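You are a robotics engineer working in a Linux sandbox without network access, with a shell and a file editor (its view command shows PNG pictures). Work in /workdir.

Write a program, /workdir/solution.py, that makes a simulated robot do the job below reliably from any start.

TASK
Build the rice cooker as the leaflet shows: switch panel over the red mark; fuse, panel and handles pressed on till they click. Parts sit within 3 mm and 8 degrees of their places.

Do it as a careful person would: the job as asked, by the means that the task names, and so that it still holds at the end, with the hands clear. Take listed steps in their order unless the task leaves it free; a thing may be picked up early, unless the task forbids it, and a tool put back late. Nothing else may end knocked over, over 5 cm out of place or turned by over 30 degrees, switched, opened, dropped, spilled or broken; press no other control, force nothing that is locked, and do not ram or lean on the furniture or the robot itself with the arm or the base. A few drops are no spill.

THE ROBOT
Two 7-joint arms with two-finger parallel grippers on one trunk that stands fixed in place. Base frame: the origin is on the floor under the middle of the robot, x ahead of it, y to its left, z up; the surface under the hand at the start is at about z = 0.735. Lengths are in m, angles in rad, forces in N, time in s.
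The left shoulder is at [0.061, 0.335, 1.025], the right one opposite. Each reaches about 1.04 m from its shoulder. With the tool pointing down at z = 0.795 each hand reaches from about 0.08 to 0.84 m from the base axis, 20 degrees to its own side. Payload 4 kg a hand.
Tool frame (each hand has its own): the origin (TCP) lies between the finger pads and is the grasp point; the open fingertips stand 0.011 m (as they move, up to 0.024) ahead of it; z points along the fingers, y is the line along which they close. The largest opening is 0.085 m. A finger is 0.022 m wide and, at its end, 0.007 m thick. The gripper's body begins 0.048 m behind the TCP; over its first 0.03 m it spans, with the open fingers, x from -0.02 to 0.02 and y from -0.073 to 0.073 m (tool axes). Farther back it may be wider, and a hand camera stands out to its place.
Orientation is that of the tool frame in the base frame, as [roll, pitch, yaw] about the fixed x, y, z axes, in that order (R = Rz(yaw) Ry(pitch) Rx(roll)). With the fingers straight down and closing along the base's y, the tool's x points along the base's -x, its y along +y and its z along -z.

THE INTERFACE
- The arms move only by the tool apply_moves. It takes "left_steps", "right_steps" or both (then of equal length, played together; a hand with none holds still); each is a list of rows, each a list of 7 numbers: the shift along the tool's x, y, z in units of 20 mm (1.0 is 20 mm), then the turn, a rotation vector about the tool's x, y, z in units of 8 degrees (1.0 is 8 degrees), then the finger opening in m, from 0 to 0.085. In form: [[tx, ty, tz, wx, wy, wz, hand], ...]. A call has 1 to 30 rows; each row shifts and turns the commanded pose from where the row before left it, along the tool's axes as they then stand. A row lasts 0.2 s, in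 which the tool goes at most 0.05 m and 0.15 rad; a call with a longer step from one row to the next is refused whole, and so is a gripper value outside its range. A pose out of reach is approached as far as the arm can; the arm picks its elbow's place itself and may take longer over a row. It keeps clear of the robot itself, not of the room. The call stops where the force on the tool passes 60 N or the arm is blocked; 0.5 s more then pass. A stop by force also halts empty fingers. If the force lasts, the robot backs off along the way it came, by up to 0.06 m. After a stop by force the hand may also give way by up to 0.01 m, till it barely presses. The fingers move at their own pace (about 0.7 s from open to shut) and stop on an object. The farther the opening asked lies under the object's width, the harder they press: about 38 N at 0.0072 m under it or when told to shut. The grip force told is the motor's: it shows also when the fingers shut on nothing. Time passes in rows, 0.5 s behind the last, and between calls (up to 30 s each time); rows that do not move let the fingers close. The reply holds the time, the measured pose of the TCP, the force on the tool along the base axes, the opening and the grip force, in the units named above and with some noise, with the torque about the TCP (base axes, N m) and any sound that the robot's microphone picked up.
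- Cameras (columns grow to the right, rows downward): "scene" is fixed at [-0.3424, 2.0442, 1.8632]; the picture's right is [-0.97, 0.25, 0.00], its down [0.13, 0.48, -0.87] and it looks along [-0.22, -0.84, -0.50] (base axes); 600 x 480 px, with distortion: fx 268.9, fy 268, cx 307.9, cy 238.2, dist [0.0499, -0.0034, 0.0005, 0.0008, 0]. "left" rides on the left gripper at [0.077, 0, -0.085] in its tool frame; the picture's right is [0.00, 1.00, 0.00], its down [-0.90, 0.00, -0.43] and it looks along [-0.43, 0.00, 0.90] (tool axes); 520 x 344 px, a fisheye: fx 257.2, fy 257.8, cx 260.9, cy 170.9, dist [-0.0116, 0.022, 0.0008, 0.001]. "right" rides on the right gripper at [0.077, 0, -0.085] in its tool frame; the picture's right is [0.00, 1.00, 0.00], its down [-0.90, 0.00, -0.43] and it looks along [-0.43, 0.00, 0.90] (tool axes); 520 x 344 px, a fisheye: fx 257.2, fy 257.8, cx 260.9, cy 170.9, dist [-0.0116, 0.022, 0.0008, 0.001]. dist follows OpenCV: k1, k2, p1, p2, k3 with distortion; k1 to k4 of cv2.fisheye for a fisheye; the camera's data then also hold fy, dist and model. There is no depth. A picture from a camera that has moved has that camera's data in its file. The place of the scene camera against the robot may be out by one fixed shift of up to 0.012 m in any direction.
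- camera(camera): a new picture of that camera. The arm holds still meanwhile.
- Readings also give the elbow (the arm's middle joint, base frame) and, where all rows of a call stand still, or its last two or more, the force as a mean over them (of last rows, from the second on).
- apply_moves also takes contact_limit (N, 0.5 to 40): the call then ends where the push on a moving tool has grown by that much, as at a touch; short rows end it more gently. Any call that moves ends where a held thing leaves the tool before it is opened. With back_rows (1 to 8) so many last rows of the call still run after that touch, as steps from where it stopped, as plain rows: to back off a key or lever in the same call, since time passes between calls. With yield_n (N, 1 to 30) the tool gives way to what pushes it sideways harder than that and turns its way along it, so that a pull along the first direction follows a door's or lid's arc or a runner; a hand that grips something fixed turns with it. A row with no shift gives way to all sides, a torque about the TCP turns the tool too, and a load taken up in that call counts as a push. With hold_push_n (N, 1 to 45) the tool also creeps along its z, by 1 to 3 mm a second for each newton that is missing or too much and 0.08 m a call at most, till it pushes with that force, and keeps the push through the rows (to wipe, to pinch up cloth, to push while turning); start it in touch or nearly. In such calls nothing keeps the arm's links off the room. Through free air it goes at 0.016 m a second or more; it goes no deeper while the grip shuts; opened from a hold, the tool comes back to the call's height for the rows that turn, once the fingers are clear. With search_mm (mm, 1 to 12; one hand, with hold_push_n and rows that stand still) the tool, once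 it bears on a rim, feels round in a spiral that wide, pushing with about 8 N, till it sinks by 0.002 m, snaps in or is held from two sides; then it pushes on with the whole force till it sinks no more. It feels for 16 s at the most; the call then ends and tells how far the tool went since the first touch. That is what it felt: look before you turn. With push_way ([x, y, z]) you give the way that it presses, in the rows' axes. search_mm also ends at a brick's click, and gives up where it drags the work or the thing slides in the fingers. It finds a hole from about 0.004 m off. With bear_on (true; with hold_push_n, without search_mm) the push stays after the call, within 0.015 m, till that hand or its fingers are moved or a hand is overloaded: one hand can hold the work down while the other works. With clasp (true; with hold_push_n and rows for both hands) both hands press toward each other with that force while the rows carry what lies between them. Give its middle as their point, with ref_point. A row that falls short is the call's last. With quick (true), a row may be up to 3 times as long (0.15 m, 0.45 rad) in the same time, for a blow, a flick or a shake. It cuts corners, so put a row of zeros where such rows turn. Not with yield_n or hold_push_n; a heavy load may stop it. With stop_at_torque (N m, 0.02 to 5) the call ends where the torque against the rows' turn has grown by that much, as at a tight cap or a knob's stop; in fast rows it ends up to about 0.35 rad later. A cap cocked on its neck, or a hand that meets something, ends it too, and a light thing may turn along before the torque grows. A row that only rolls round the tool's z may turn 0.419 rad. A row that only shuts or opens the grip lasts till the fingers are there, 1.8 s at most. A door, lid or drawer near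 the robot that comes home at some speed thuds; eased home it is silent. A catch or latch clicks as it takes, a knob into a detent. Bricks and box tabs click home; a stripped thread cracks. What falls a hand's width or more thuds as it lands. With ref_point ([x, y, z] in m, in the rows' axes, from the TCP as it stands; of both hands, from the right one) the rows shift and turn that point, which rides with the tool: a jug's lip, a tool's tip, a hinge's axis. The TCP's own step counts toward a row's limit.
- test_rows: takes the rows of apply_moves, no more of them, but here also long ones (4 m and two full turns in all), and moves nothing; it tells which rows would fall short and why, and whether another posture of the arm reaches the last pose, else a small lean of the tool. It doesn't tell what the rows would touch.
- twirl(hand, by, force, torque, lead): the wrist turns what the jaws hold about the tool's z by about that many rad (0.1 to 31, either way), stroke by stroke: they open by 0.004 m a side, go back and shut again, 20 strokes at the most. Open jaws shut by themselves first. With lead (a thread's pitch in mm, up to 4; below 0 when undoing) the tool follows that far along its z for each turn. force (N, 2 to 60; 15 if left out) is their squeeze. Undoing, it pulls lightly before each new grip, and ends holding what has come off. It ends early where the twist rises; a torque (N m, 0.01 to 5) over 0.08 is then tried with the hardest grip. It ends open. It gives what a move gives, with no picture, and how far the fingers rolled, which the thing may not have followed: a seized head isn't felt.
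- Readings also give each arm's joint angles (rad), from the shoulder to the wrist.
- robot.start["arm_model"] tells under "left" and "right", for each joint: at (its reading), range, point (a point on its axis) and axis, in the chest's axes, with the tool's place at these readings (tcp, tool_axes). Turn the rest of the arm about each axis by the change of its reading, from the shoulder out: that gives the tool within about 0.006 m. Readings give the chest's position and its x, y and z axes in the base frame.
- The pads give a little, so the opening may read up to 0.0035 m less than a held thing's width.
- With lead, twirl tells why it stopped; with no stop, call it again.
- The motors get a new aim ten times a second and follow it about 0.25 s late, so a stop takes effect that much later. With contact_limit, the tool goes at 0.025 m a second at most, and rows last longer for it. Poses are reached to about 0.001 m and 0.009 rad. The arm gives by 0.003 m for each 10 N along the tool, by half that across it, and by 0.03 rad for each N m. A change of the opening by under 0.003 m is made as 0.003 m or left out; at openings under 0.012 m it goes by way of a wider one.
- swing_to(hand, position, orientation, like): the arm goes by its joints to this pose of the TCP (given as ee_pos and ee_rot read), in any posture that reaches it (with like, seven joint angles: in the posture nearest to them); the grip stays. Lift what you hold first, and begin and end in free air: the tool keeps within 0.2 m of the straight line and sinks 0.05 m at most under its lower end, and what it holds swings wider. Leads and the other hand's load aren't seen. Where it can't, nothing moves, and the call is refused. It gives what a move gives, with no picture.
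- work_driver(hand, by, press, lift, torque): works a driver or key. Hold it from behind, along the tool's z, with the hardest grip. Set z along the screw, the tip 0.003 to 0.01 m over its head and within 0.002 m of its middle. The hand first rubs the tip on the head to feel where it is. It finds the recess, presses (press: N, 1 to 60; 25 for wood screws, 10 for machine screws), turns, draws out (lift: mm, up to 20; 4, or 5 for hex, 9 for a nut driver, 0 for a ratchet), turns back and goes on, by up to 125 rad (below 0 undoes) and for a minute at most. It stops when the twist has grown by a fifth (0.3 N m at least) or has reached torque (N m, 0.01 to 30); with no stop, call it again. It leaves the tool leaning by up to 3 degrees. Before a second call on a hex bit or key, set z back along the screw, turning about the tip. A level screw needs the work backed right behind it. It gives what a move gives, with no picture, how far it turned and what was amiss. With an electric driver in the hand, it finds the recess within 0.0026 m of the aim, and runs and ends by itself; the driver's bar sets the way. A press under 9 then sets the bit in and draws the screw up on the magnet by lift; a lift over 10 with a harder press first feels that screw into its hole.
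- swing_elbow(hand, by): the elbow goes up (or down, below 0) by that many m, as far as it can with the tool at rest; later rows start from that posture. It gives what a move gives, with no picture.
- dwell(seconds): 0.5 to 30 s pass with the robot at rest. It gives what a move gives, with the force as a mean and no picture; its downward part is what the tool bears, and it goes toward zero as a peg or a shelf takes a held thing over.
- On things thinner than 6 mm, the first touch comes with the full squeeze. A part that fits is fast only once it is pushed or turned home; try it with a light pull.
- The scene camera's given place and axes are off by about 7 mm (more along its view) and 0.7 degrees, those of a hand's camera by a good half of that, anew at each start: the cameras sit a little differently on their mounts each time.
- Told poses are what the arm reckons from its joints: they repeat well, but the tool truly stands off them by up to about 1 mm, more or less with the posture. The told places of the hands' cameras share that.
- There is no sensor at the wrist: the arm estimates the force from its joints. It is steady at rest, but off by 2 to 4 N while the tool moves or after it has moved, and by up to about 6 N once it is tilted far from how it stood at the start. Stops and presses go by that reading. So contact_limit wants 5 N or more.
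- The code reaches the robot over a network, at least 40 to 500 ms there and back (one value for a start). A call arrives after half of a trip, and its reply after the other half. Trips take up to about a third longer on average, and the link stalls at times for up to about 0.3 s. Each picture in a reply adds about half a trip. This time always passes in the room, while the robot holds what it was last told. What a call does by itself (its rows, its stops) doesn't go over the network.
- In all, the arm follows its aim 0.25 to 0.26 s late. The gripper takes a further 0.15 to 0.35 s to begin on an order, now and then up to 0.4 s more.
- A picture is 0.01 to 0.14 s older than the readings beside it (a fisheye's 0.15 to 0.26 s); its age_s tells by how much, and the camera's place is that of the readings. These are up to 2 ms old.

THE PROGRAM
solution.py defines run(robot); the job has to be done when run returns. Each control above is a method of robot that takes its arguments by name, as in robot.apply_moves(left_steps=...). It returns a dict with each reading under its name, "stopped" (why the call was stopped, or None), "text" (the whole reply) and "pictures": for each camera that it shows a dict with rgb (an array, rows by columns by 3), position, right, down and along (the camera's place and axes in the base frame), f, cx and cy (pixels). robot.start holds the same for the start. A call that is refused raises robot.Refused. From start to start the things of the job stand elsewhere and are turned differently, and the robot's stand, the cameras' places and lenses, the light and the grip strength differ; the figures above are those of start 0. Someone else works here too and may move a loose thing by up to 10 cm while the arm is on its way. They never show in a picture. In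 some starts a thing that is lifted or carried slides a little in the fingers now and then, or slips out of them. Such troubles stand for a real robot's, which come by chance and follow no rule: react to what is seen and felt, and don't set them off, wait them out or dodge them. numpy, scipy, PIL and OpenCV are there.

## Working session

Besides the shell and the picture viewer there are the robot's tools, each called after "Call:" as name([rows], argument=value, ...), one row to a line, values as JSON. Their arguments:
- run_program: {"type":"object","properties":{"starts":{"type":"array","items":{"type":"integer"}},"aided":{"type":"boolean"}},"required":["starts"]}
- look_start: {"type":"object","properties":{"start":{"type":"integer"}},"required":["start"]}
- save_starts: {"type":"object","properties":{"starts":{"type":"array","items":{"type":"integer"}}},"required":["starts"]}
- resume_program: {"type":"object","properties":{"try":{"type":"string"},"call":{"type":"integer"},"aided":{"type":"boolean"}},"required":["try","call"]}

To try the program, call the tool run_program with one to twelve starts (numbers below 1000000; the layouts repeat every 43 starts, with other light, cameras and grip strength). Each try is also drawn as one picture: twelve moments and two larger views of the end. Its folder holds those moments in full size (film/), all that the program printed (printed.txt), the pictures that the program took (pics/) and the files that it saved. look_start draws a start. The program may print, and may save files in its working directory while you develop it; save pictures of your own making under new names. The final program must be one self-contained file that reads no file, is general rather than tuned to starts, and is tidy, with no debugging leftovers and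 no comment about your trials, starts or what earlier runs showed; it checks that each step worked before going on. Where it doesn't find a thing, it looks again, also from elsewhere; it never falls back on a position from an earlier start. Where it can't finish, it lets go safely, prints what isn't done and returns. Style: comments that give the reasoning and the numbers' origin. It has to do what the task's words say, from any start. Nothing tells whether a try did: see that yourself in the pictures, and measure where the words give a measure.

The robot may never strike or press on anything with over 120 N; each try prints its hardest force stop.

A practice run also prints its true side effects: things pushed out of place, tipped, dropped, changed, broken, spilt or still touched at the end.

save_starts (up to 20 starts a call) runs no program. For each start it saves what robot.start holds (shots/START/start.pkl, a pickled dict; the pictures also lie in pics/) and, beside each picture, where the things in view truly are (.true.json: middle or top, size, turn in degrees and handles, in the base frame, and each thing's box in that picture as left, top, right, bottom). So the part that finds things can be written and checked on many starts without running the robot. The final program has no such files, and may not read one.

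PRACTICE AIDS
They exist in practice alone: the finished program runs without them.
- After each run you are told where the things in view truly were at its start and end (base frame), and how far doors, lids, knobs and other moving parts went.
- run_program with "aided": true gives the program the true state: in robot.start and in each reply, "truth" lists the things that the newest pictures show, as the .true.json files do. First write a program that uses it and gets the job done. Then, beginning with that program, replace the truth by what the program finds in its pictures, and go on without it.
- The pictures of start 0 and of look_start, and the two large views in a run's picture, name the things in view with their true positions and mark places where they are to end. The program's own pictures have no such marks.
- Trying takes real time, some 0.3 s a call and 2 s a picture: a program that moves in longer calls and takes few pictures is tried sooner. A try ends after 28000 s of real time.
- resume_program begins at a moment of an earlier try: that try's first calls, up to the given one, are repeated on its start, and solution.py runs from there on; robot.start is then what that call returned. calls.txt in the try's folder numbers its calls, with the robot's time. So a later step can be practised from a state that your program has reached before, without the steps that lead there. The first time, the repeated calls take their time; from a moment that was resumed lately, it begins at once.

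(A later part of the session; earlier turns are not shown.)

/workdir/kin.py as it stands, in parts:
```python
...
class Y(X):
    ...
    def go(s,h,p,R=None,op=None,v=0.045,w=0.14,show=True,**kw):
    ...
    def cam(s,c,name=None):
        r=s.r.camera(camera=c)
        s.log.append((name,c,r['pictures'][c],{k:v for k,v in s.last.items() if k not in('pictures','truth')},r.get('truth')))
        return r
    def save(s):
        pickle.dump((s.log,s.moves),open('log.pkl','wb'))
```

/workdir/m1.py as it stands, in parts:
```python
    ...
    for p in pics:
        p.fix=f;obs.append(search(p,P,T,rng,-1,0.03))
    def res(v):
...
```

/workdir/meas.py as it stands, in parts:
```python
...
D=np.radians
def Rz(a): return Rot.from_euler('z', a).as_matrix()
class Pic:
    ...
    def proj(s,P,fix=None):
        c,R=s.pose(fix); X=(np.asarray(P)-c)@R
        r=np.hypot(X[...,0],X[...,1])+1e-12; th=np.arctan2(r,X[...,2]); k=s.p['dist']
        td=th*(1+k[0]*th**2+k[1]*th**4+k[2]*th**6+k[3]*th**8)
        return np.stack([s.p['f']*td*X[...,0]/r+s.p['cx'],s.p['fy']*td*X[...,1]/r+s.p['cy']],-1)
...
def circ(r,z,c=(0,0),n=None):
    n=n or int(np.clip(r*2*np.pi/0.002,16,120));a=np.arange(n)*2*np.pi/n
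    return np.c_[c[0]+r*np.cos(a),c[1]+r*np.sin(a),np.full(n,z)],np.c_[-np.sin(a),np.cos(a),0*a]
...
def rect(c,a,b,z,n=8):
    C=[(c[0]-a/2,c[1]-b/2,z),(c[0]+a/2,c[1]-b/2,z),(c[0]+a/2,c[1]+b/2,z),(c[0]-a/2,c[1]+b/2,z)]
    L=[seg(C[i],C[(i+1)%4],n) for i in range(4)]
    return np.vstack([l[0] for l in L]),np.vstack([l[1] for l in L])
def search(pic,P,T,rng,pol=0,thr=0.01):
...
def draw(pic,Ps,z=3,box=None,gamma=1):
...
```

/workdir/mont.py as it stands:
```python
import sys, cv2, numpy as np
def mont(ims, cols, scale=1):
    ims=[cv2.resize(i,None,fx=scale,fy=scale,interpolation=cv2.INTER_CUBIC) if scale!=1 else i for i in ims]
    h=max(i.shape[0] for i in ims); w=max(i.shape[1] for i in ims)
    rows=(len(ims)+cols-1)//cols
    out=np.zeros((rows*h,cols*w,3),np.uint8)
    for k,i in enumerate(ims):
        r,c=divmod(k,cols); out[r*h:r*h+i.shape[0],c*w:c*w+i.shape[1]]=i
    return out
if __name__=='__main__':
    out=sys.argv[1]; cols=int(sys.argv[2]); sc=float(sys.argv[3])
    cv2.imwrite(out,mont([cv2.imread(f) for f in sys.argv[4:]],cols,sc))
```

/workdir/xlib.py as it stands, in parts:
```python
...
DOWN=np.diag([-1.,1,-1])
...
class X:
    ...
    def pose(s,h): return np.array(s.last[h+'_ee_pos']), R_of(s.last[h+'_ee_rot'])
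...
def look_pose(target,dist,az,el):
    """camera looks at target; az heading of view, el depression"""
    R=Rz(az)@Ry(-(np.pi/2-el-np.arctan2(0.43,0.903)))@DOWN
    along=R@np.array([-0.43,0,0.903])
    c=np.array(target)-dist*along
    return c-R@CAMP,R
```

View /workdir/v/a.png

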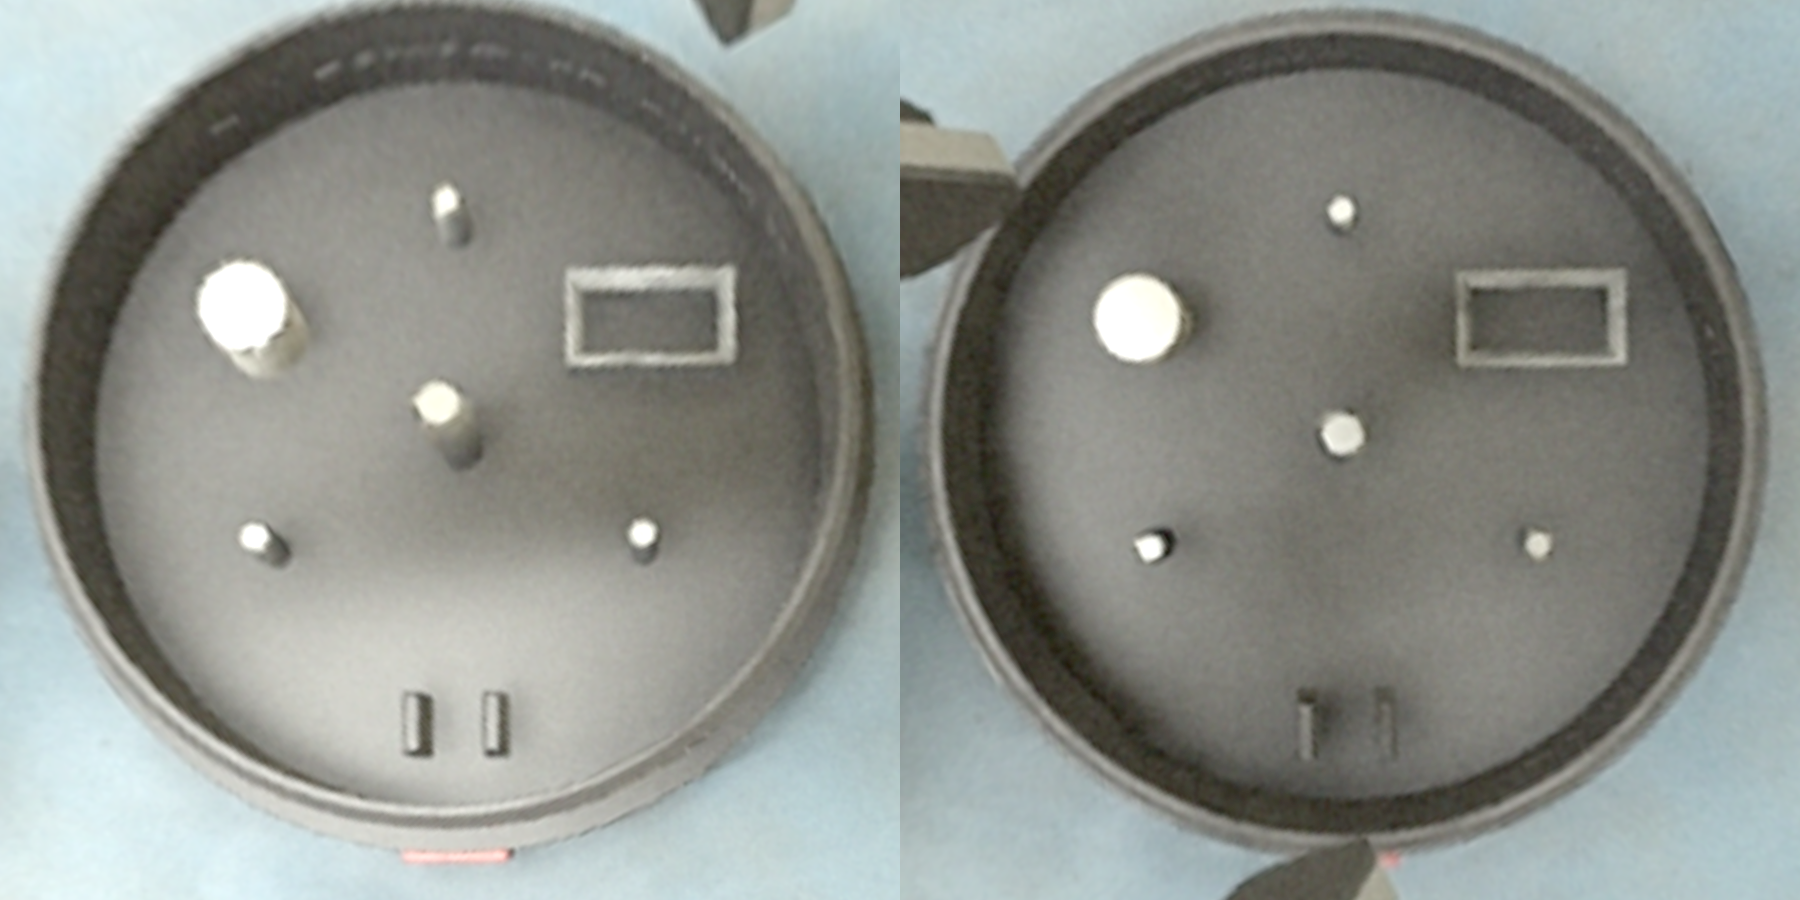

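```bash
cd /workdir; sed -i 's/n=n or int(np.clip(r\*2\*np.pi\/0.002,16,120))/n=n or 20/' meas.py; sed -i 's/rng,-1,0.03/rng,1,0.03/; /^for i in range(0,36,3)/,+2d' m1.py; python3 m1.py
```

```text
0.287738710205704
0.19678216919257954
0.19512949399551704
0.19846700222041347
0.1923937139279
0.19684238434961032
0.1877147373328578
0.18789258861005204
{'x': 625.26, 'y': -97.45, 'yaw': -97.5, 'pr': 42.08, 'pz': 17.55, 'prad': 2.23, 'cz': 25.56, 'crad': 3.61, 'tx': -38.21, 'ty': 22.06, 'tz': 18.28, 'trad': 7.97, 'sx': 38.15, 'sy': 22.05, 'sa': 32.54, 'sb': 18.47, 'sz': 13.61, 'f0': 1.17, 'f1': 0.48, 'f2': 3.03, 'f3': 0.72, 'f4': 4.03, 'f5': -0.01}
```

```bash
cd /workdir; cat > m2.py <<'E'
from meas import *
log,mv=pickle.load(open('runs/005_start0/log.pkl','rb'))
f=np.load('fix_r0.npy')
pics=[Pic(log[i][2],f) for i in range(8)]
C=np.array([.62526,-.09745,.735]);R=Rz(D(-97.5))
# radial profile: average of image along circles as a function of (r,z): edge strength map
def rzmap(pics,C,rs,zs,sel=None):
    M=np.zeros((len(zs),len(rs)))
    a=np.arange(90)*2*np.pi/90
    for p in pics:
        g=p.f.mean(2)
        for i,z in enumerate(zs):
            P=C+np.stack([rs[:,None]*np.cos(a),rs[:,None]*np.sin(a),np.full((len(rs),90),z)],-1)
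            T=np.stack([-np.sin(a),np.cos(a),0*a],-1)
            uv=p.proj(P);t=p.proj(P+1e-4*T)-uv;t/=np.linalg.norm(t,axis=-1)[...,None];n=np.stack([t[...,1],-t[...,0]],-1)
            A=(uv+.5*n).astype(np.float32);B=(uv-.5*n).astype(np.float32)
            d=cv2.remap(g,A[...,0],A[...,1],cv2.INTER_CUBIC)-cv2.remap(g,B[...,0],B[...,1],cv2.INTER_CUBIC)
            M[i]+=np.clip(d/0.03,-1,1).mean(1)
    return M/len(pics)
def peaks(M,rs,zs,k=10):
    from scipy.ndimage import maximum_filter
    A=np.abs(M);I=np.argwhere((A==maximum_filter(A,7)))
    for i,j in sorted(I,key=lambda x:-A[x[0],x[1]])[:k]: print('  r %.1f z %.1f  %.2f'%(rs[j]*1e3,zs[i]*1e3,M[i,j]))
if __name__=='__main__':
    rs=np.arange(.064,.086,.0002);zs=np.arange(-.004,.03,.0002)
    M=rzmap(pics,C,rs,zs);peaks(M,rs,zs)
    im=cv2.resize(np.clip(128+M*200,0,255).astype(np.uint8)[::-1],None,fx=4,fy=4)
    ims=[cv2.cvtColor(im,cv2.COLOR_GRAY2BGR)]
    g=lambda p,b,z:cv2.resize((255*(p.rgb[b[1]:b[3],b[0]:b[2],::-1]/255.)**.6).astype(np.uint8)[::-1,::-1],None,fx=z,fy=z,interpolation=cv2.INTER_CUBIC)
    ims.append(g(pics[1],(130,60,390,270),4))
    cv2.imwrite('v/a.png',np.hstack([np.pad(ims[0],((0,840-ims[0].shape[0]),(0,0),(0,0))),ims[1]]))
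E
python3 m2.py
```

```text
  r 72.2 z 25.4  -0.97
  r 71.2 z 9.2  0.72
  r 72.4 z 6.6  0.70
  r 81.0 z 17.0  -0.67
  r 80.4 z 18.2  -0.67
  r 82.0 z 13.6  -0.67
  r 81.6 z 15.0  -0.67
  r 78.4 z 20.0  -0.65
  r 84.4 z 6.0  -0.53
  r 75.8 z 24.8  -0.45
```

View /workdir/v/a.png

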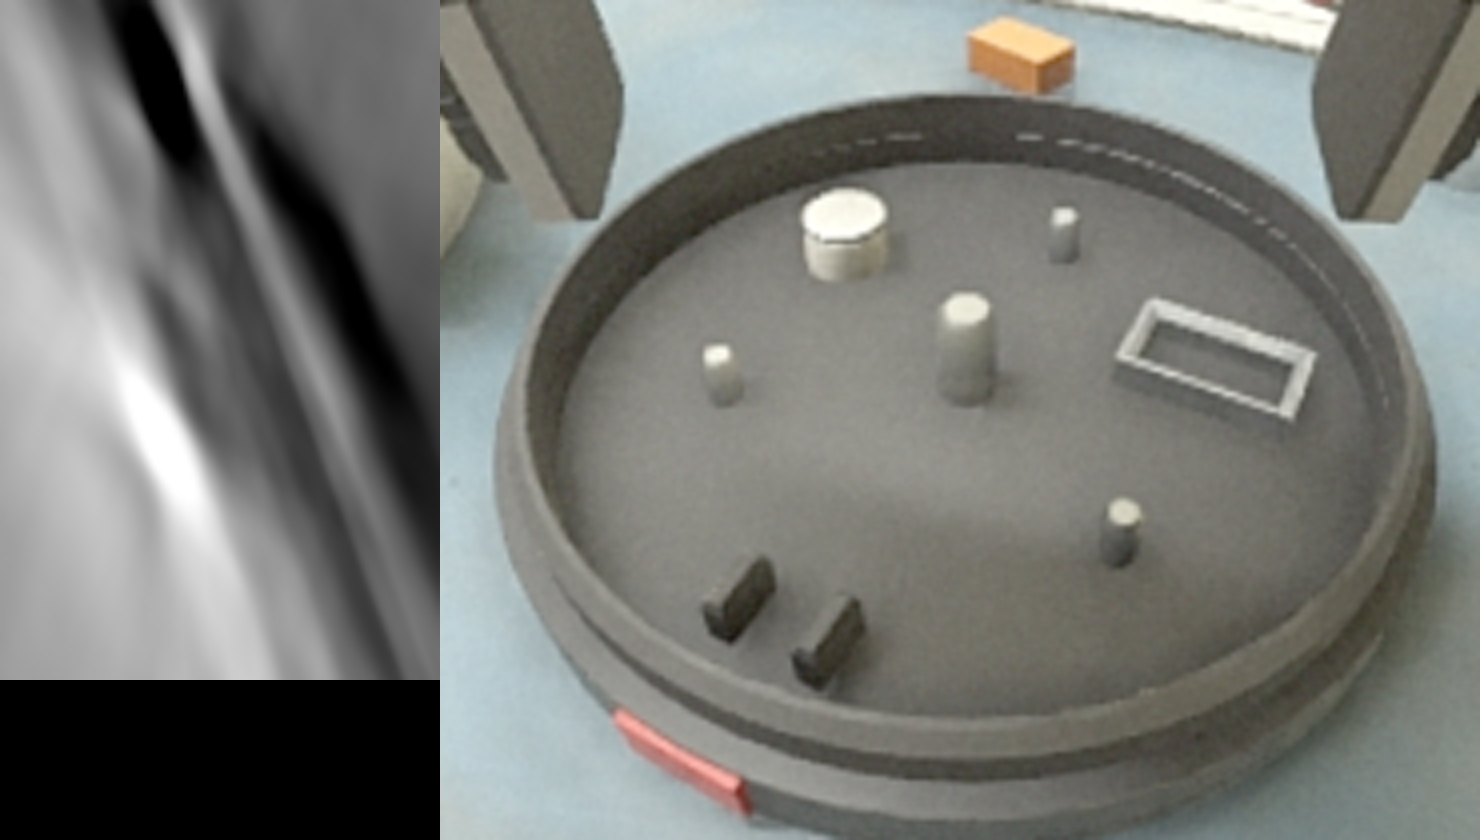

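```bash
cd /workdir; cat > m3.py <<'E'
from meas import *
from m2 import rzmap,peaks
log,mv=pickle.load(open('runs/005_start0/log.pkl','rb'))
def fit(pics,init,model,rngs=(6,4,3,2,2,1.5),fix=None):
    K=list(init);v=np.array([init[k] for k in K]+([0]*6 if fix is None else []),float)
    def m(v,i):
        return model(dict(zip(K,v*1e-3)),i)
    F=lambda v:v[-6:]*1e-3 if fix is None else fix
    for rng in rngs:
        obs=[]
        for i,p in enumerate(pics):
            p.fix=F(v);P,T=m(v,i);obs.append(search(p,P,T,rng,0,0.02))
        def res(v):
            return np.concatenate([(((p.proj(m(v,i)[0],F(v))-q)*n).sum(1))[ok] for i,(p,(q,n,ok)) in enumerate(zip(pics,obs))]+[F(v)*100])
        r=least_squares(res,v,loss='cauchy',f_scale=rng/4);v=r.x
    for p in pics:p.fix=F(v)
    print(round(np.median(np.abs(r.fun)),2),{k:round(float(a),2) for k,a in zip(K,v)},np.round(F(v)*1e3,2))
    return dict(zip(K,v*1e-3)),F(v),[m(v,i)[0] for i in range(len(pics))]
def cat(L,x,y,yaw):
    P=np.vstack([l[0] for l in L]);T=np.vstack([l[1] for l in L]);R=Rz(D(yaw*1e3))
    return P@R.T+[x,y,.735],T@R.T
if __name__=='__main__':
    pics=[Pic(log[i][2]) for i in range(29,36)]
    def model(d,i):
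        if i<3: return cat([circ(d['pr'],.019,n=60),circ(d['hr'],.019,n=30)]+[circ(d['dr'],.019,(d['dd']*np.cos(a),d['dd']*np.sin(a)),12) for a in D([90,210,330])],d['px'],d['py'],d['pyaw'])
        return cat([circ(d['so'],.1,n=80)],d['sx'],d['sy'],0)
    d,fl,Ps=fit(pics,dict(px=386,py=161,pyaw=-135,pr=60,hr=15,dr=4.5,dd=42,sx=609,sy=115,so=81),model)
    np.save('fix_l0.npy',fl)
    ims=[draw(p,[P],2.5) for p,P in zip(pics,Ps)]
    rs=np.arange(.07,.086,.0002);zs=np.arange(.095,.105,.0002);print('shell');peaks(rzmap(pics[3:],np.array([d['sx'],d['sy'],.735]),rs,zs),rs,zs,3)
    rs=np.arange(.008,.066,.0002);zs=np.arange(0,.023,.0002);print('plate');peaks(rzmap(pics[:3],np.array([d['px'],d['py'],.735]),rs,zs),rs,zs,5)
    fr=np.load('fix_r0.npy')
    pics=[Pic(log[i][2]) for i in (25,26,27)]
    d,_,Ps=fit(pics,dict(x=464,y=-358,r=78,z=6,kr=14,kz=42),lambda d,i:cat([circ(d['r'],d['z'],n=80),circ(d['kr'],d['kz'],n=30)],d['x'],d['y'],0),fix=fr)
    ims+=[draw(p,[P],2.5) for p,P in zip(pics,Ps)][:2]
    pics=[Pic(log[i][2]) for i in (28,)]
    d,_,Ps=fit(pics,dict(x=717,y=-361,r=77,ri=69),lambda d,i:cat([circ(d['r'],.089,n=80),circ(d['ri'],.089,n=80)],d['x'],d['y'],0),fix=fr,rngs=(4,3,2,2))
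    ims+=[draw(p,[P],2.5) for p,P in zip(pics,Ps)]
    pics=[Pic(log[i][2]) for i in (20,21,22)]
    d,_,Ps=fit(pics,dict(x=391-8.6,y=-163-26.6,yaw=-162,r=11,ri=6.5,w=9,L=67),lambda d,i:cat([circ(d['r'],.008),circ(d['ri'],.008),rect((0,-d['L']/2-.006),d['w'],d['L']-.012,.008)],d['x'],d['y'],d['yaw']),fix=fr)
    ims+=[draw(p,[P],2.5) for p,P in zip(pics,Ps)]
    pics=[Pic(log[i][2]) for i in (8,9,10)]
    d,_,Ps=fit(pics,dict(x=517,y=-238,r=7.5,z=22),lambda d,i:cat([circ(d['r'],d['z'])],d['x'],d['y'],0),fix=fr)
    pics=[Pic(log[i][2]) for i in (13,14)]
    d,_,Ps=fit(pics,dict(x=754,y=-191,r=12.5,z=16,rd=3.5),lambda d,i:cat([circ(d['r'],d['z']),circ(d['rd'],d['z'])],d['x'],d['y'],0),fix=fr)
    cv2.imwrite('v/a.png',mont([ims[i] for i in(1,2,8,9,11)],3))
    # shell ledges
    ims=[]
    R=Rz(D(-89));C=np.array([.6165,.115,.735])
    for i,b in [(31,(70,110,200,210)),(34,(220,50,310,120)),(35,(180,50,280,110)),(35,(310,120,390,180))]:
        im=log[i][2]['rgb'][:,:,::-1]
        if i==31:b=(380,120,470,180)
        ims.append(cv2.resize(im[b[1]:b[3],b[0]:b[2]][::-1,::-1],None,fx=6,fy=6,interpolation=cv2.INTER_CUBIC))
    cv2.imwrite('v/b.png',mont(ims,2))
E
python3 m3.py
```

```text
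0.23 {'px': 386.05, 'py': 162.31, 'pyaw': -134.9, 'pr': 60.16, 'hr': 14.6, 'dr': 4.22, 'dd': 42.22, 'sx': 616.2, 'sy': 114.88, 'so': 79.14} [-1.16  0.8  -5.46  0.34  3.57  1.4 ]
shell
  r 76.4 z 97.4  -0.66
  r 82.2 z 98.6  0.65
  r 81.2 z 104.8  0.19
plate
  r 13.8 z 17.4  -1.00
  r 13.8 z 18.2  -1.00
  r 13.6 z 12.6  -0.76
  r 60.0 z 18.8  0.75
  r 15.0 z 21.0  -0.71
0.29 {'x': 465.24, 'y': -358.4, 'r': 77.41, 'z': 11.12, 'kr': 15.46, 'kz': 42.68} [ 1.17  0.48  3.03  0.72  4.03 -0.01]
0.39 {'x': 716.34, 'y': -361.7, 'r': 76.24, 'ri': 68.43} [ 1.17  0.48  3.03  0.72  4.03 -0.01]
0.35 {'x': 385.72, 'y': -188.42, 'yaw': -198.27, 'r': 17.92, 'ri': 6.36, 'w': -6.48, 'L': 8.46} [ 1.17  0.48  3.03  0.72  4.03 -0.01]
0.29 {'x': 518.07, 'y': -236.71, 'r': 7.85, 'z': 22.05} [ 1.17  0.48  3.03  0.72  4.03 -0.01]
0.17 {'x': 753.75, 'y': -191.01, 'r': 12.34, 'z': 16.88, 'rd': 3.82} [ 1.17  0.48  3.03  0.72  4.03 -0.01]
```

View /workdir/v/a.png

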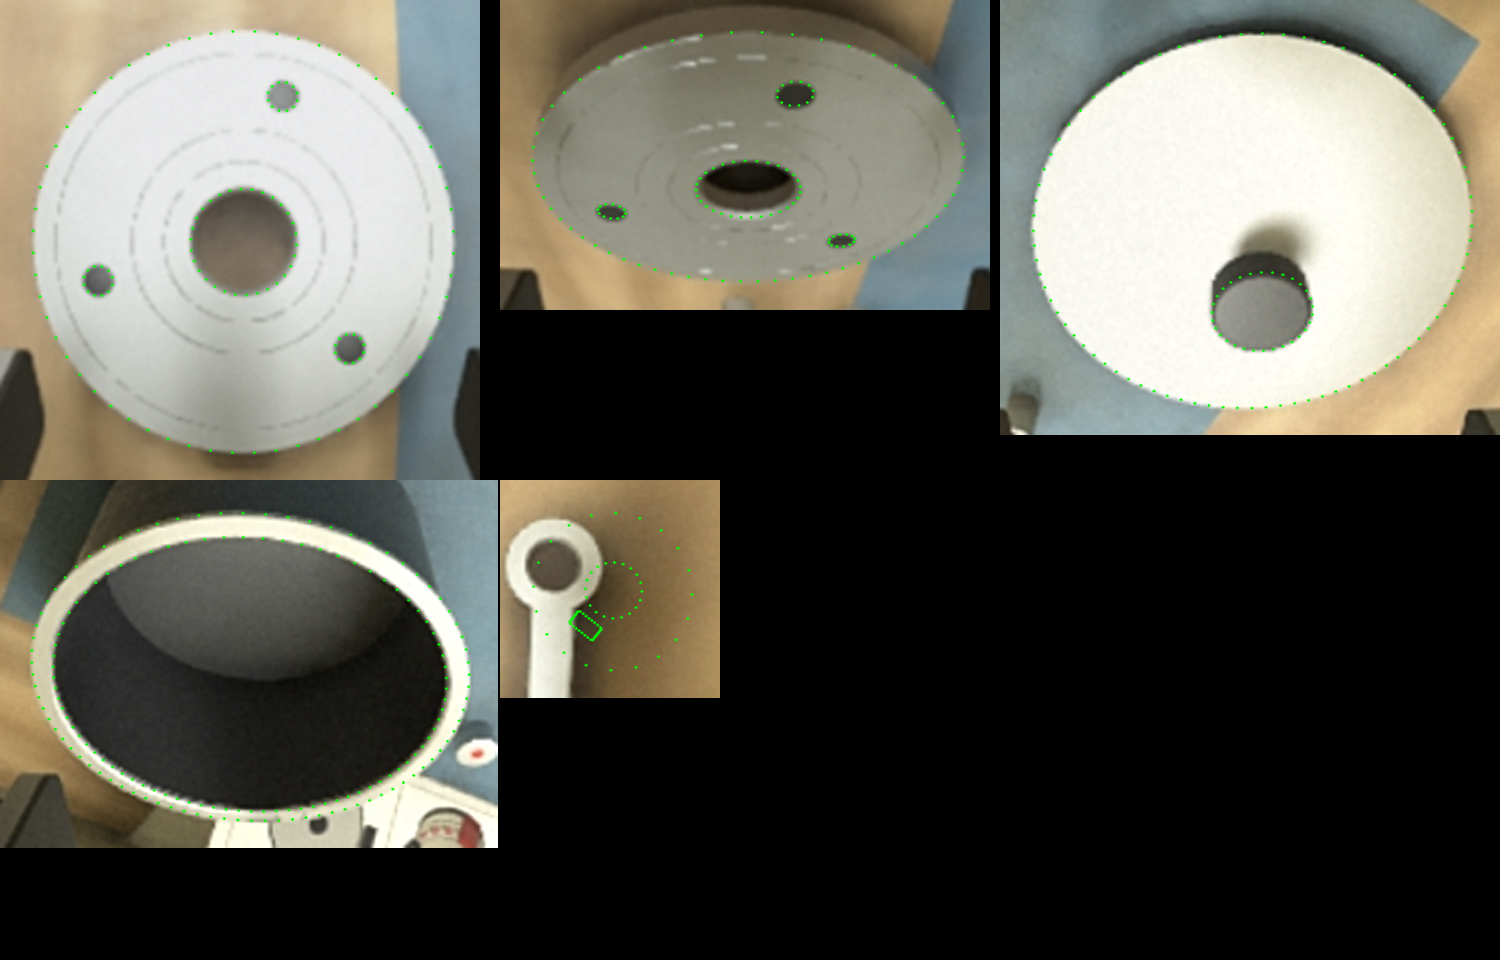

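View /workdir/v/b.png

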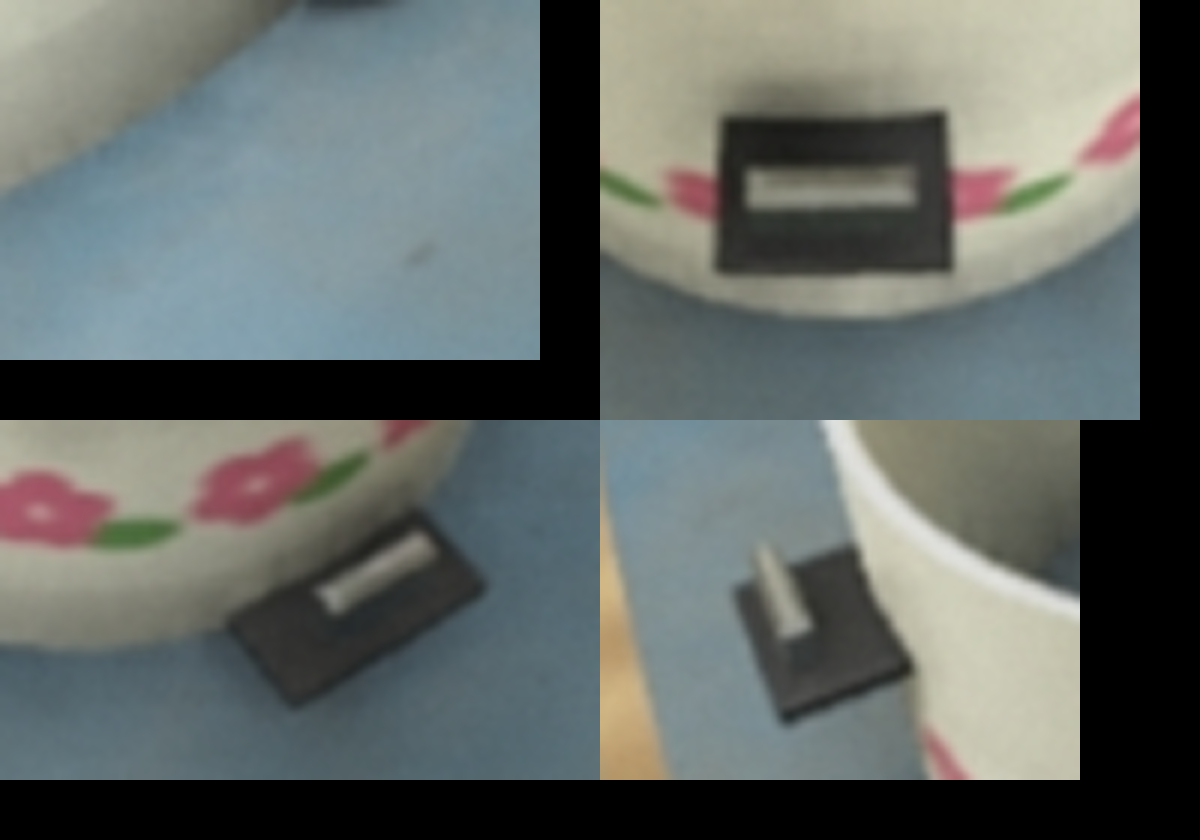

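```bash
cd /workdir; cat > t1.py <<'E'
def run(robot):
    x=Y(robot)
    def rd(h,tag):
        l=x.last; print(tag,l['time_s'],l[h+'_ee_pos'],l[h+'_ee_rot'],l[h+'_ft_force'],l[h+'_opening'],l[h+'_grip_force'],l['stopped'],[k+str(l[k]) for k in l if k not in robot.start and k!='truth' and 'allow' not in k])
    def look(name,t,views,h='right'):
        for az,el,d in views:
            p,R=look_pose(t,d,D(az),D(el))
            x.go(h,p,R,show=False); x.cam(h,name)
    x.go('left',[0.45,0.15,0.95],Rz(D(-90))@DOWN)
    look('hand',[0.45,0.15,1.02],[(90,20,0.33)])
    x.go('left',[0.45,0.15,0.95],Rz(D(-180))@DOWN,op=0.02);x.cam('right','hand')
    x.go('right',[0.45,-0.25,1.0],Rz(D(90))@DOWN)
    look('shell',[0.53,0.115,0.76],[(-30,45,0.17),(-70,45,0.18)],'left')
    x.go('left',[0.45,0.15,0.95],Rz(D(-90))@DOWN)
    look('shell',[0.616,0.205,0.815],[(-40,55,0.17),(-90,45,0.17),(-140,60,0.17)],'left')
    x.go('left',[0.35,0.4,1.02],Rz(D(-90))@DOWN)
    h='right';R=Rz(D(110))@DOWN
    x.go(h,[0.518,-0.2367,0.82],R);rd(h,'moved')
    for i in range(3):
        print(x.cam(h,'settle')['pictures'][h]['position'],x.log[-1][2]['along']);x.last=robot.dwell(seconds=0.5);rd(h,'dw')
    for op in(0.06,0.04,0.028):
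        x.go(h,[0.518,-0.2367,0.82],R,op=op);x.cam(h,'open');rd(h,'op')
    x.go(h,[0.518,-0.2367,0.735+0.024+0.007],R,v=0.02);rd(h,'down')
    x.last=robot.apply_moves(right_steps=[[0,0,0,0,0,0,0.008]]);x.open[h]=0.008;rd(h,'grip');x.cam(h,'held')
    x.go(h,[0.518,-0.2367,0.80],R);x.cam(h,'held')
    pin=np.array([.62526,-.09745,0])+Rz(D(-97.5+210))@[0.042,0,0]
    x.go(h,pin+[0,0,0.80],R)
    x.go(h,pin+[0,0,0.766+0.021],R);x.cam(h,'held')
    x.go(h,pin+[0,0,0.766+0.004],R,contact_limit=6);rd(h,'in');print(x.last['text']);x.cam(h,'held')
    x.last=robot.apply_moves(right_steps=[[0,0,0,0,0,0,0.025]]);x.open[h]=0.025;rd(h,'open')
    x.go(h,pin+[0,0,0.83],R);x.cam(h,'done')
    x.save()
E
cat xlib.py kin.py t1.py > solution.py
```

```text
(no output)
```

Call:
run_program(starts=[0])

```text
start 0: the program ran to its end; ended at 69 s after 45 calls; force stops 0; side effects: none; picture: runs/006_start0/film.png
truly, at the start (base frame, m): rice cooker base middle [0.624, -0.098, 0.748], turned -98.0 degrees; ceramic post middle [0.381, 0.036, 0.746], turned 8.0 degrees; ceramic post middle [0.437, 0.021, 0.746], turned 138.0 degrees; ceramic post middle [0.517, -0.238, 0.746], turned 51.0 degrees; switch arm middle [0.391, -0.163, 0.739], turned -162.0 degrees; sensor spring middle [0.651, -0.224, 0.741], turned 68.0 degrees; heating plate middle [0.386, 0.161, 0.745], turned -135.0 degrees; pot sensor middle [0.754, -0.191, 0.743], turned -153.0 degrees; rice cooker shell middle [0.608, 0.115, 0.785], turned -89.0 degrees; inner pot middle [0.715, -0.36, 0.78], turned -90.0 degrees; rice cooker lid middle [0.464, -0.358, 0.756], turned -97.0 degrees; thermal fuse middle [0.753, -0.069, 0.741], turned 67.0 degrees; switch panel middle [0.482,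 -0.07, 0.743], turned -115.0 degrees; side handle middle [0.373, -0.073, 0.744], turned -145.0 degrees; side handle middle [0.595, -0.263, 0.744], turned -42.0 degrees; steel thumb nut middle [0.535, 0.313, 0.741], turned -90.0 degrees
truly, at the end (base frame, m): rice cooker base middle [0.624, -0.099, 0.748], turned -98.0 degrees; ceramic post middle [0.381, 0.036, 0.746], turned 8.0 degrees; ceramic post middle [0.437, 0.021, 0.746], turned 138.0 degrees; ceramic post middle [0.609, -0.06, 0.754], turned 50.0 degrees; switch arm middle [0.391, -0.163, 0.739], turned -162.0 degrees; sensor spring middle [0.651, -0.224, 0.741], turned 68.0 degrees; heating plate middle [0.386, 0.161, 0.745], turned -135.0 degrees; pot sensor middle [0.754, -0.191, 0.743], turned -153.0 degrees; rice cooker shell middle [0.614, 0.114, 0.785], turned -89.0 degrees; inner pot middle [0.715, -0.36, 0.78], turned -90.0 degrees; rice cooker lid middle [0.464, -0.358, 0.756], turned -97.0 degrees; thermal fuse middle [0.753, -0.069, 0.741], turned 67.0 degrees; switch panel middle [0.482, -0.07, 0.743], turned -115.0 degrees; side handle middle [0.373, -0.073, 0.744], turned -145.0 degrees; side handle middle [0.595, -0.263, 0.744], turned -42.0 degrees; rice cooker leaflet middle [0.896, -0.105, 0.868], turned -90.0 degrees
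6] 0.0155 22.5 None ['left_mean force[0.28, 0.81, -0.78]', 'right_mean force[0.45, -0.06, 1.59]']
go r [ 0.518 -0.237  0.8  ] err [0.2 0.1 0.9] 0.49 q [ 0.41  0.7   0.32  1.76 -0.31  0.74 -1.14] pred [ 0.41  0.32 -1.14] F [-0.5, -1.3, -0.6] 
go r [ 0.609 -0.059  0.8  ] err [ 0.4 -0.3 -0.5] 0.25 q [ 0.62  0.96  0.35  1.17 -0.33  1.06 -1.47] pred [ 0.62  0.35 -1.47] F [-1.0, -1.5, 1.0] 
go r [ 0.609 -0.059  0.787] err [-0.1 -0.3  0.3] 0.16 q [ 0.62  0.98  0.35  1.18 -0.33  1.04 -1.47] pred [ 0.62  0.35 -1.47] F [-0.3, -2.1, 1.1] 
go r [ 0.609 -0.059  0.77 ] err [0.1 0.4 3.3] 0.32 q [ 0.62  1.    0.34  1.18 -0.34  1.02 -1.47] pred [ 0.62  0.34 -1.46] F [-0.3, -0.5, 1.1] stopped in row 1 (right hand): the force on the tool changed by as much as was asked; the commanded pose now lies on the row's line, as far along as the tool got
in 65.3 [0.6093, -0.0582, 0.7733] [3.138, -0.004, -1.223] [-0.3, -0.5, 1.1] 0.0155 22.6 stopped in row 1 (right hand): the force on the tool changed by as much as was asked; the commanded pose now lies on the row's line, as far along as the tool got ["stopped in row 1 (right hand)the force on the tool changed by as much as was asked; the commanded pose now lies on the row's line, as far along as the tool got"]
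time_s: 65.3
left_ee_pos: [0.3497, 0.4002, 1.0187]
left_ee_rot: [3.138, 0.005, 1.567]
left_ft_force: [-0.5, 0.6, -0.5]
left_torque: [-0.01, -0.02, -0.09]
left_opening: 0.0195
left_grip_force: 0.0
left_joint angles: [0.253, 0.0, 0.508, 1.953, -0.007, 1.185, -1.311]
left_elbow: [0.0638, 0.335, 1.446]
right_ee_pos: [0.6093, -0.0582, 0.7733]
right_ee_rot: [3.138, -0.004, -1.223]
right_ft_force: [-0.3, -0.5, 1.1]
right_torque: [0.08, -0.14, 0.02]
right_opening: 0.0155
right_grip_force: 22.6
right_joint angles: [0.621, 1.002, 0.344, 1.175, -0.335, 1.021, -1.471]
right_elbow: [0.3526, -0.128, 1.249]
right joints allow a turn about the tool's z of: [1.92, -5.236]
chest position: [0.0001, 0.0, 1.0248]
chest axes: [[1.0, 0.0, 0.0], [0.0, 1.0, 0.0], [0.0, 0.0, 1.0]]
stopped in row 1 (right hand): the force on the tool changed by as much as was asked; the commanded pose now lies on the row's line, as far along as the tool got
open 67.5 [0.6093, -0.0583, 0.7733] [3.138, -0.004, -1.223] [-0.2, -1.0, 0.6] 0.0245 0.0 None ['left_mean force[-0.43, 0.56, -0.47]', 'right_mean force[-0.24, -0.88, 0.65]']
go r [ 0.609 -0.059  0.83 ] err [ 0.2 -0.4  0. ] 0.16 q [ 0.62  0.92  0.36  1.14 -0.31  1.12 -1.48] pred [ 0.62  0.36 -1.48] F [-1.8, -0.7, 0.5]
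```

```bash
cd /workdir; sed -n 6,24p runs/006_start0/printed.txt | cut -c1-130; python3 - <<'E'
from meas import *
log,mv=pickle.load(open('runs/006_start0/log.pkl','rb'))
print([(i,l[0]) for i,l in enumerate(log)])
g=lambda i:(255*(log[i][2]['rgb'][::-1,::-1,::-1]/255.)**.7).astype(np.uint8)
cv2.imwrite('v/a.png',mont([g(i) for i in (0,1,2,4,5,6,12,13,15)],3,1.3))
E
```

```text
go r [ 0.518 -0.237  0.82 ] err [-0.3 -0.5 -1. ] 0.55 q [ 0.42  0.66  0.34  1.76 -0.29  0.77 -1.15] pred [ 0.43  0.35 -1.15] F [-1
moved 43.5 [0.5177, -0.2372, 0.819] [3.138, -0.002, -1.213] [-1.5, -2.0, 0.6] 0.0853 0.1 None []
[ 0.544  -0.3093  0.9036] [-0.1492  0.4025 -0.9032]
dw 45.5 [0.5177, -0.2373, 0.8196] [-3.14, -0.002, -1.215] [-0.3, -1.0, -0.5] 0.0853 0.1 None ['left_mean force[0.28, 0.85, -0.8]',
[ 0.544  -0.3093  0.9037] [-0.1488  0.4026 -0.9033]
dw 47.2 [0.5176, -0.2373, 0.8196] [-3.14, -0.002, -1.215] [-0.3, -1.0, -0.5] 0.0853 0.1 None ['left_mean force[0.25, 0.84, -0.78]'
[ 0.544  -0.3093  0.9038] [-0.1487  0.4026 -0.9033]
dw 49.0 [0.5176, -0.2373, 0.8196] [-3.14, -0.002, -1.215] [-0.4, -1.0, -0.5] 0.0853 0.0 None ['left_mean force[0.26, 0.85, -0.77]'
go r [ 0.518 -0.237  0.82 ] err [-0.4  0.6 -0.6] 0.49 q [ 0.42  0.66  0.34  1.75 -0.3   0.78 -1.16] pred [ 0.42  0.34 -1.16] F [-1
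op 50.5 [0.5176, -0.2361, 0.8194] [3.134, 0.003, -1.224] [-1.1, -1.1, -0.3] 0.0605 0.1 None []
go r [ 0.518 -0.237  0.82 ] err [0.7 0.1 0.4] 0.16 q [ 0.42  0.66  0.34  1.76 -0.3   0.78 -1.16] pred [ 0.42  0.34 -1.16] F [-1.9,
op 52.6 [0.5187, -0.2366, 0.8204] [-3.14, -0.002, -1.223] [-1.9, -1.4, -0.7] 0.0405 0.0 None []
go r [ 0.518 -0.237  0.82 ] err [ 0.4 -0.9  0.5] 0.16 q [ 0.42  0.66  0.34  1.76 -0.3   0.77 -1.16] pred [ 0.42  0.34 -1.16] F [-1
op 54.5 [0.5184, -0.2376, 0.8205] [-3.14, -0.002, -1.223] [-1.1, -1.3, -0.3] 0.0285 0.1 None []
go r [ 0.518 -0.237  0.766] err [-1.2  0.5 -1.1] 0.14 q [ 0.39  0.76  0.3   1.79 -0.34  0.64 -1.12] pred [ 0.39  0.29 -1.12] F [0.
down 56.4 [0.5168, -0.2362, 0.7649] [-3.142, -0.002, -1.223] [0.4, -0.3, 1.5] 0.0285 0.1 None []
grip 58.0 [0.5171, -0.236, 0.7653] [-3.14, -0.002, -1.223] [0.5, -0.1, 1.6] 0.0155 22.5 None ['left_mean force[0.28, 0.81, -0.78]'
go r [ 0.518 -0.237  0.8  ] err [0.2 0.1 0.9] 0.49 q [ 0.41  0.7   0.32  1.76 -0.31  0.74 -1.14] pred [ 0.41  0.32 -1.14] F [-0.5,
go r [ 0.609 -0.059  0.8  ] err [ 0.4 -0.3 -0.5] 0.25 q [ 0.62  0.96  0.35  1.17 -0.33  1.06 -1.47] pred [ 0.62  0.35 -1.47] F [-1
[(0, 'hand'), (1, 'hand'), (2, 'shell'), (3, 'shell'), (4, 'shell'), (5, 'shell'), (6, 'shell'), (7, 'settle'), (8, 'settle'), (9, 'settle'), (10, 'open'), (11, 'open'), (12, 'open'), (13, 'held'), (14, 'held'), (15, 'held'), (16, 'held'), (17, 'done')]
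```

View /workdir/v/a.png

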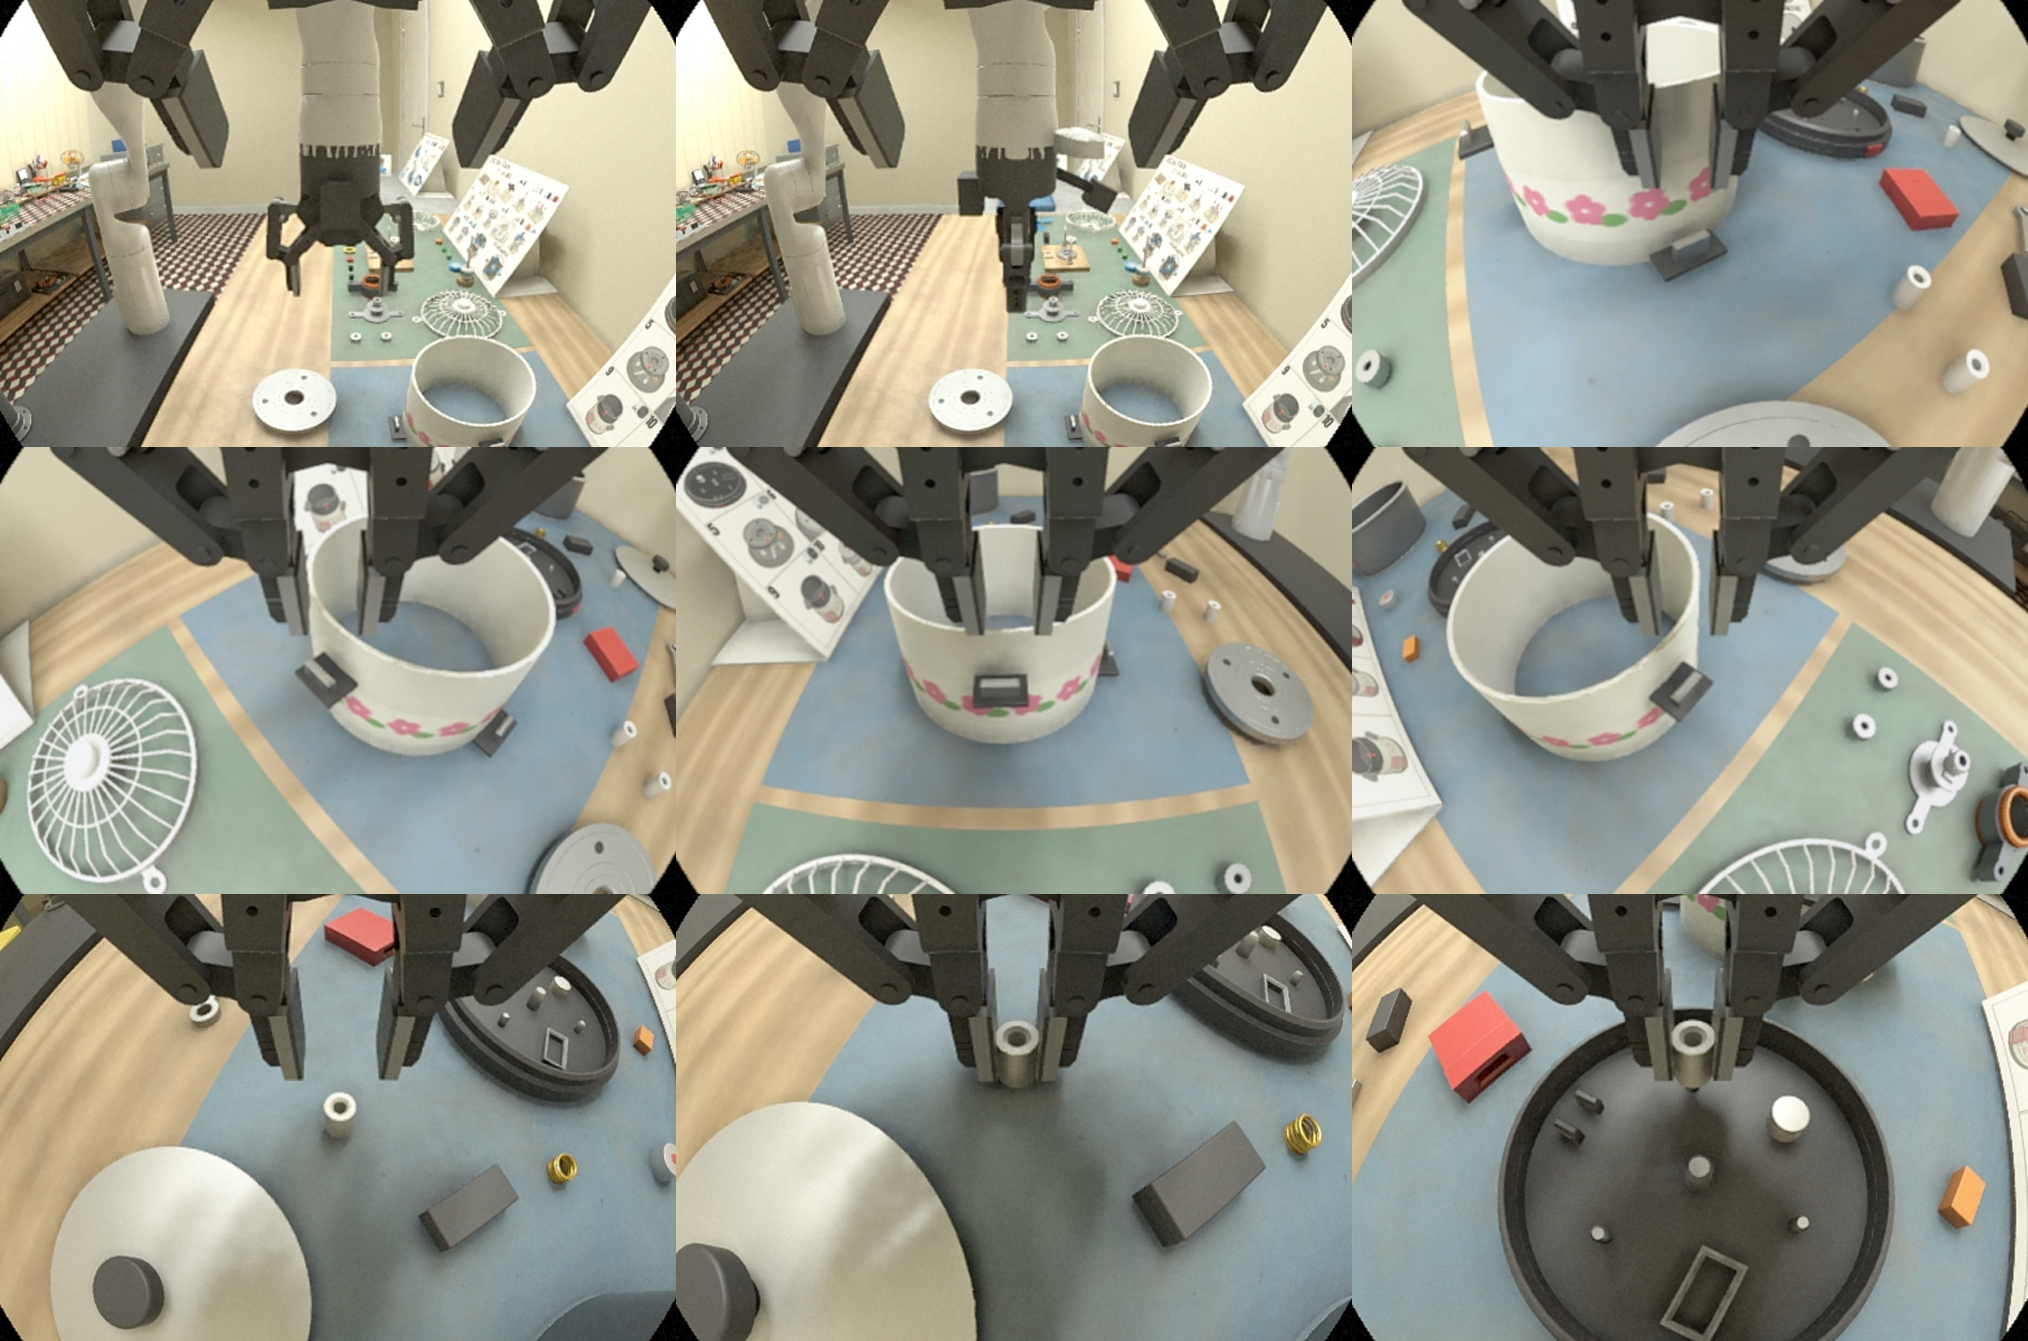

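```bash
cd /workdir; cat > t1.py <<'E'
def run(robot):
    x=Y(robot);h='right';R=Rz(D(110))@DOWN
    x.go(h,[0.55,-0.2,0.9],R)
    x.last=robot.dwell(seconds=1)
    p0,R0=x.pose(h);cmd=np.zeros(3)
    def show(tag):
        p,R=x.pose(h);print(tag,x.last['time_s'],np.round(1000*(R0.T@(p-p0))-cmd,1),np.round(1000*Rot.from_matrix(R0.T@R).as_rotvec(),0),x.last[h+'_ft_force'])
    def mv(d,n=1,z=0,**kw):
        nonlocal cmd
        cmd=cmd+np.array(d)
        x.last=robot.apply_moves(right_steps=[[d[0]/20/n,d[1]/20/n,d[2]/20/n,0,0,0,0.085]]*n+[[0,0,0,0,0,0,0.085]]*z,**kw);show(f'mv{d}/{n}+{z}{kw or ""}')
    def dw(): x.last=robot.dwell(seconds=0.5);show('   dw')
    for d in([0,0,20],[0,0,-20],[30,0,0],[-30,0,0],[0,30,0],[0,-30,0]): mv(d);dw()
    for d in([0,0,0],[.3,0,0],[.3,0,0],[0,.3,0],[0,.3,0],[0,0,.3],[0,0,0]): mv(d);dw()
    for d in([0,0,10],[0,0,-10],[0,0,10],[0,0,-10]): mv(d,5,2);dw()
    for d in([0,0,10],[0,0,-10],[0,0,10],[0,0,-10]): mv(d,1,0,contact_limit=6);dw()
E
cat xlib.py kin.py t1.py > solution.py
```

```text
(no output)
```

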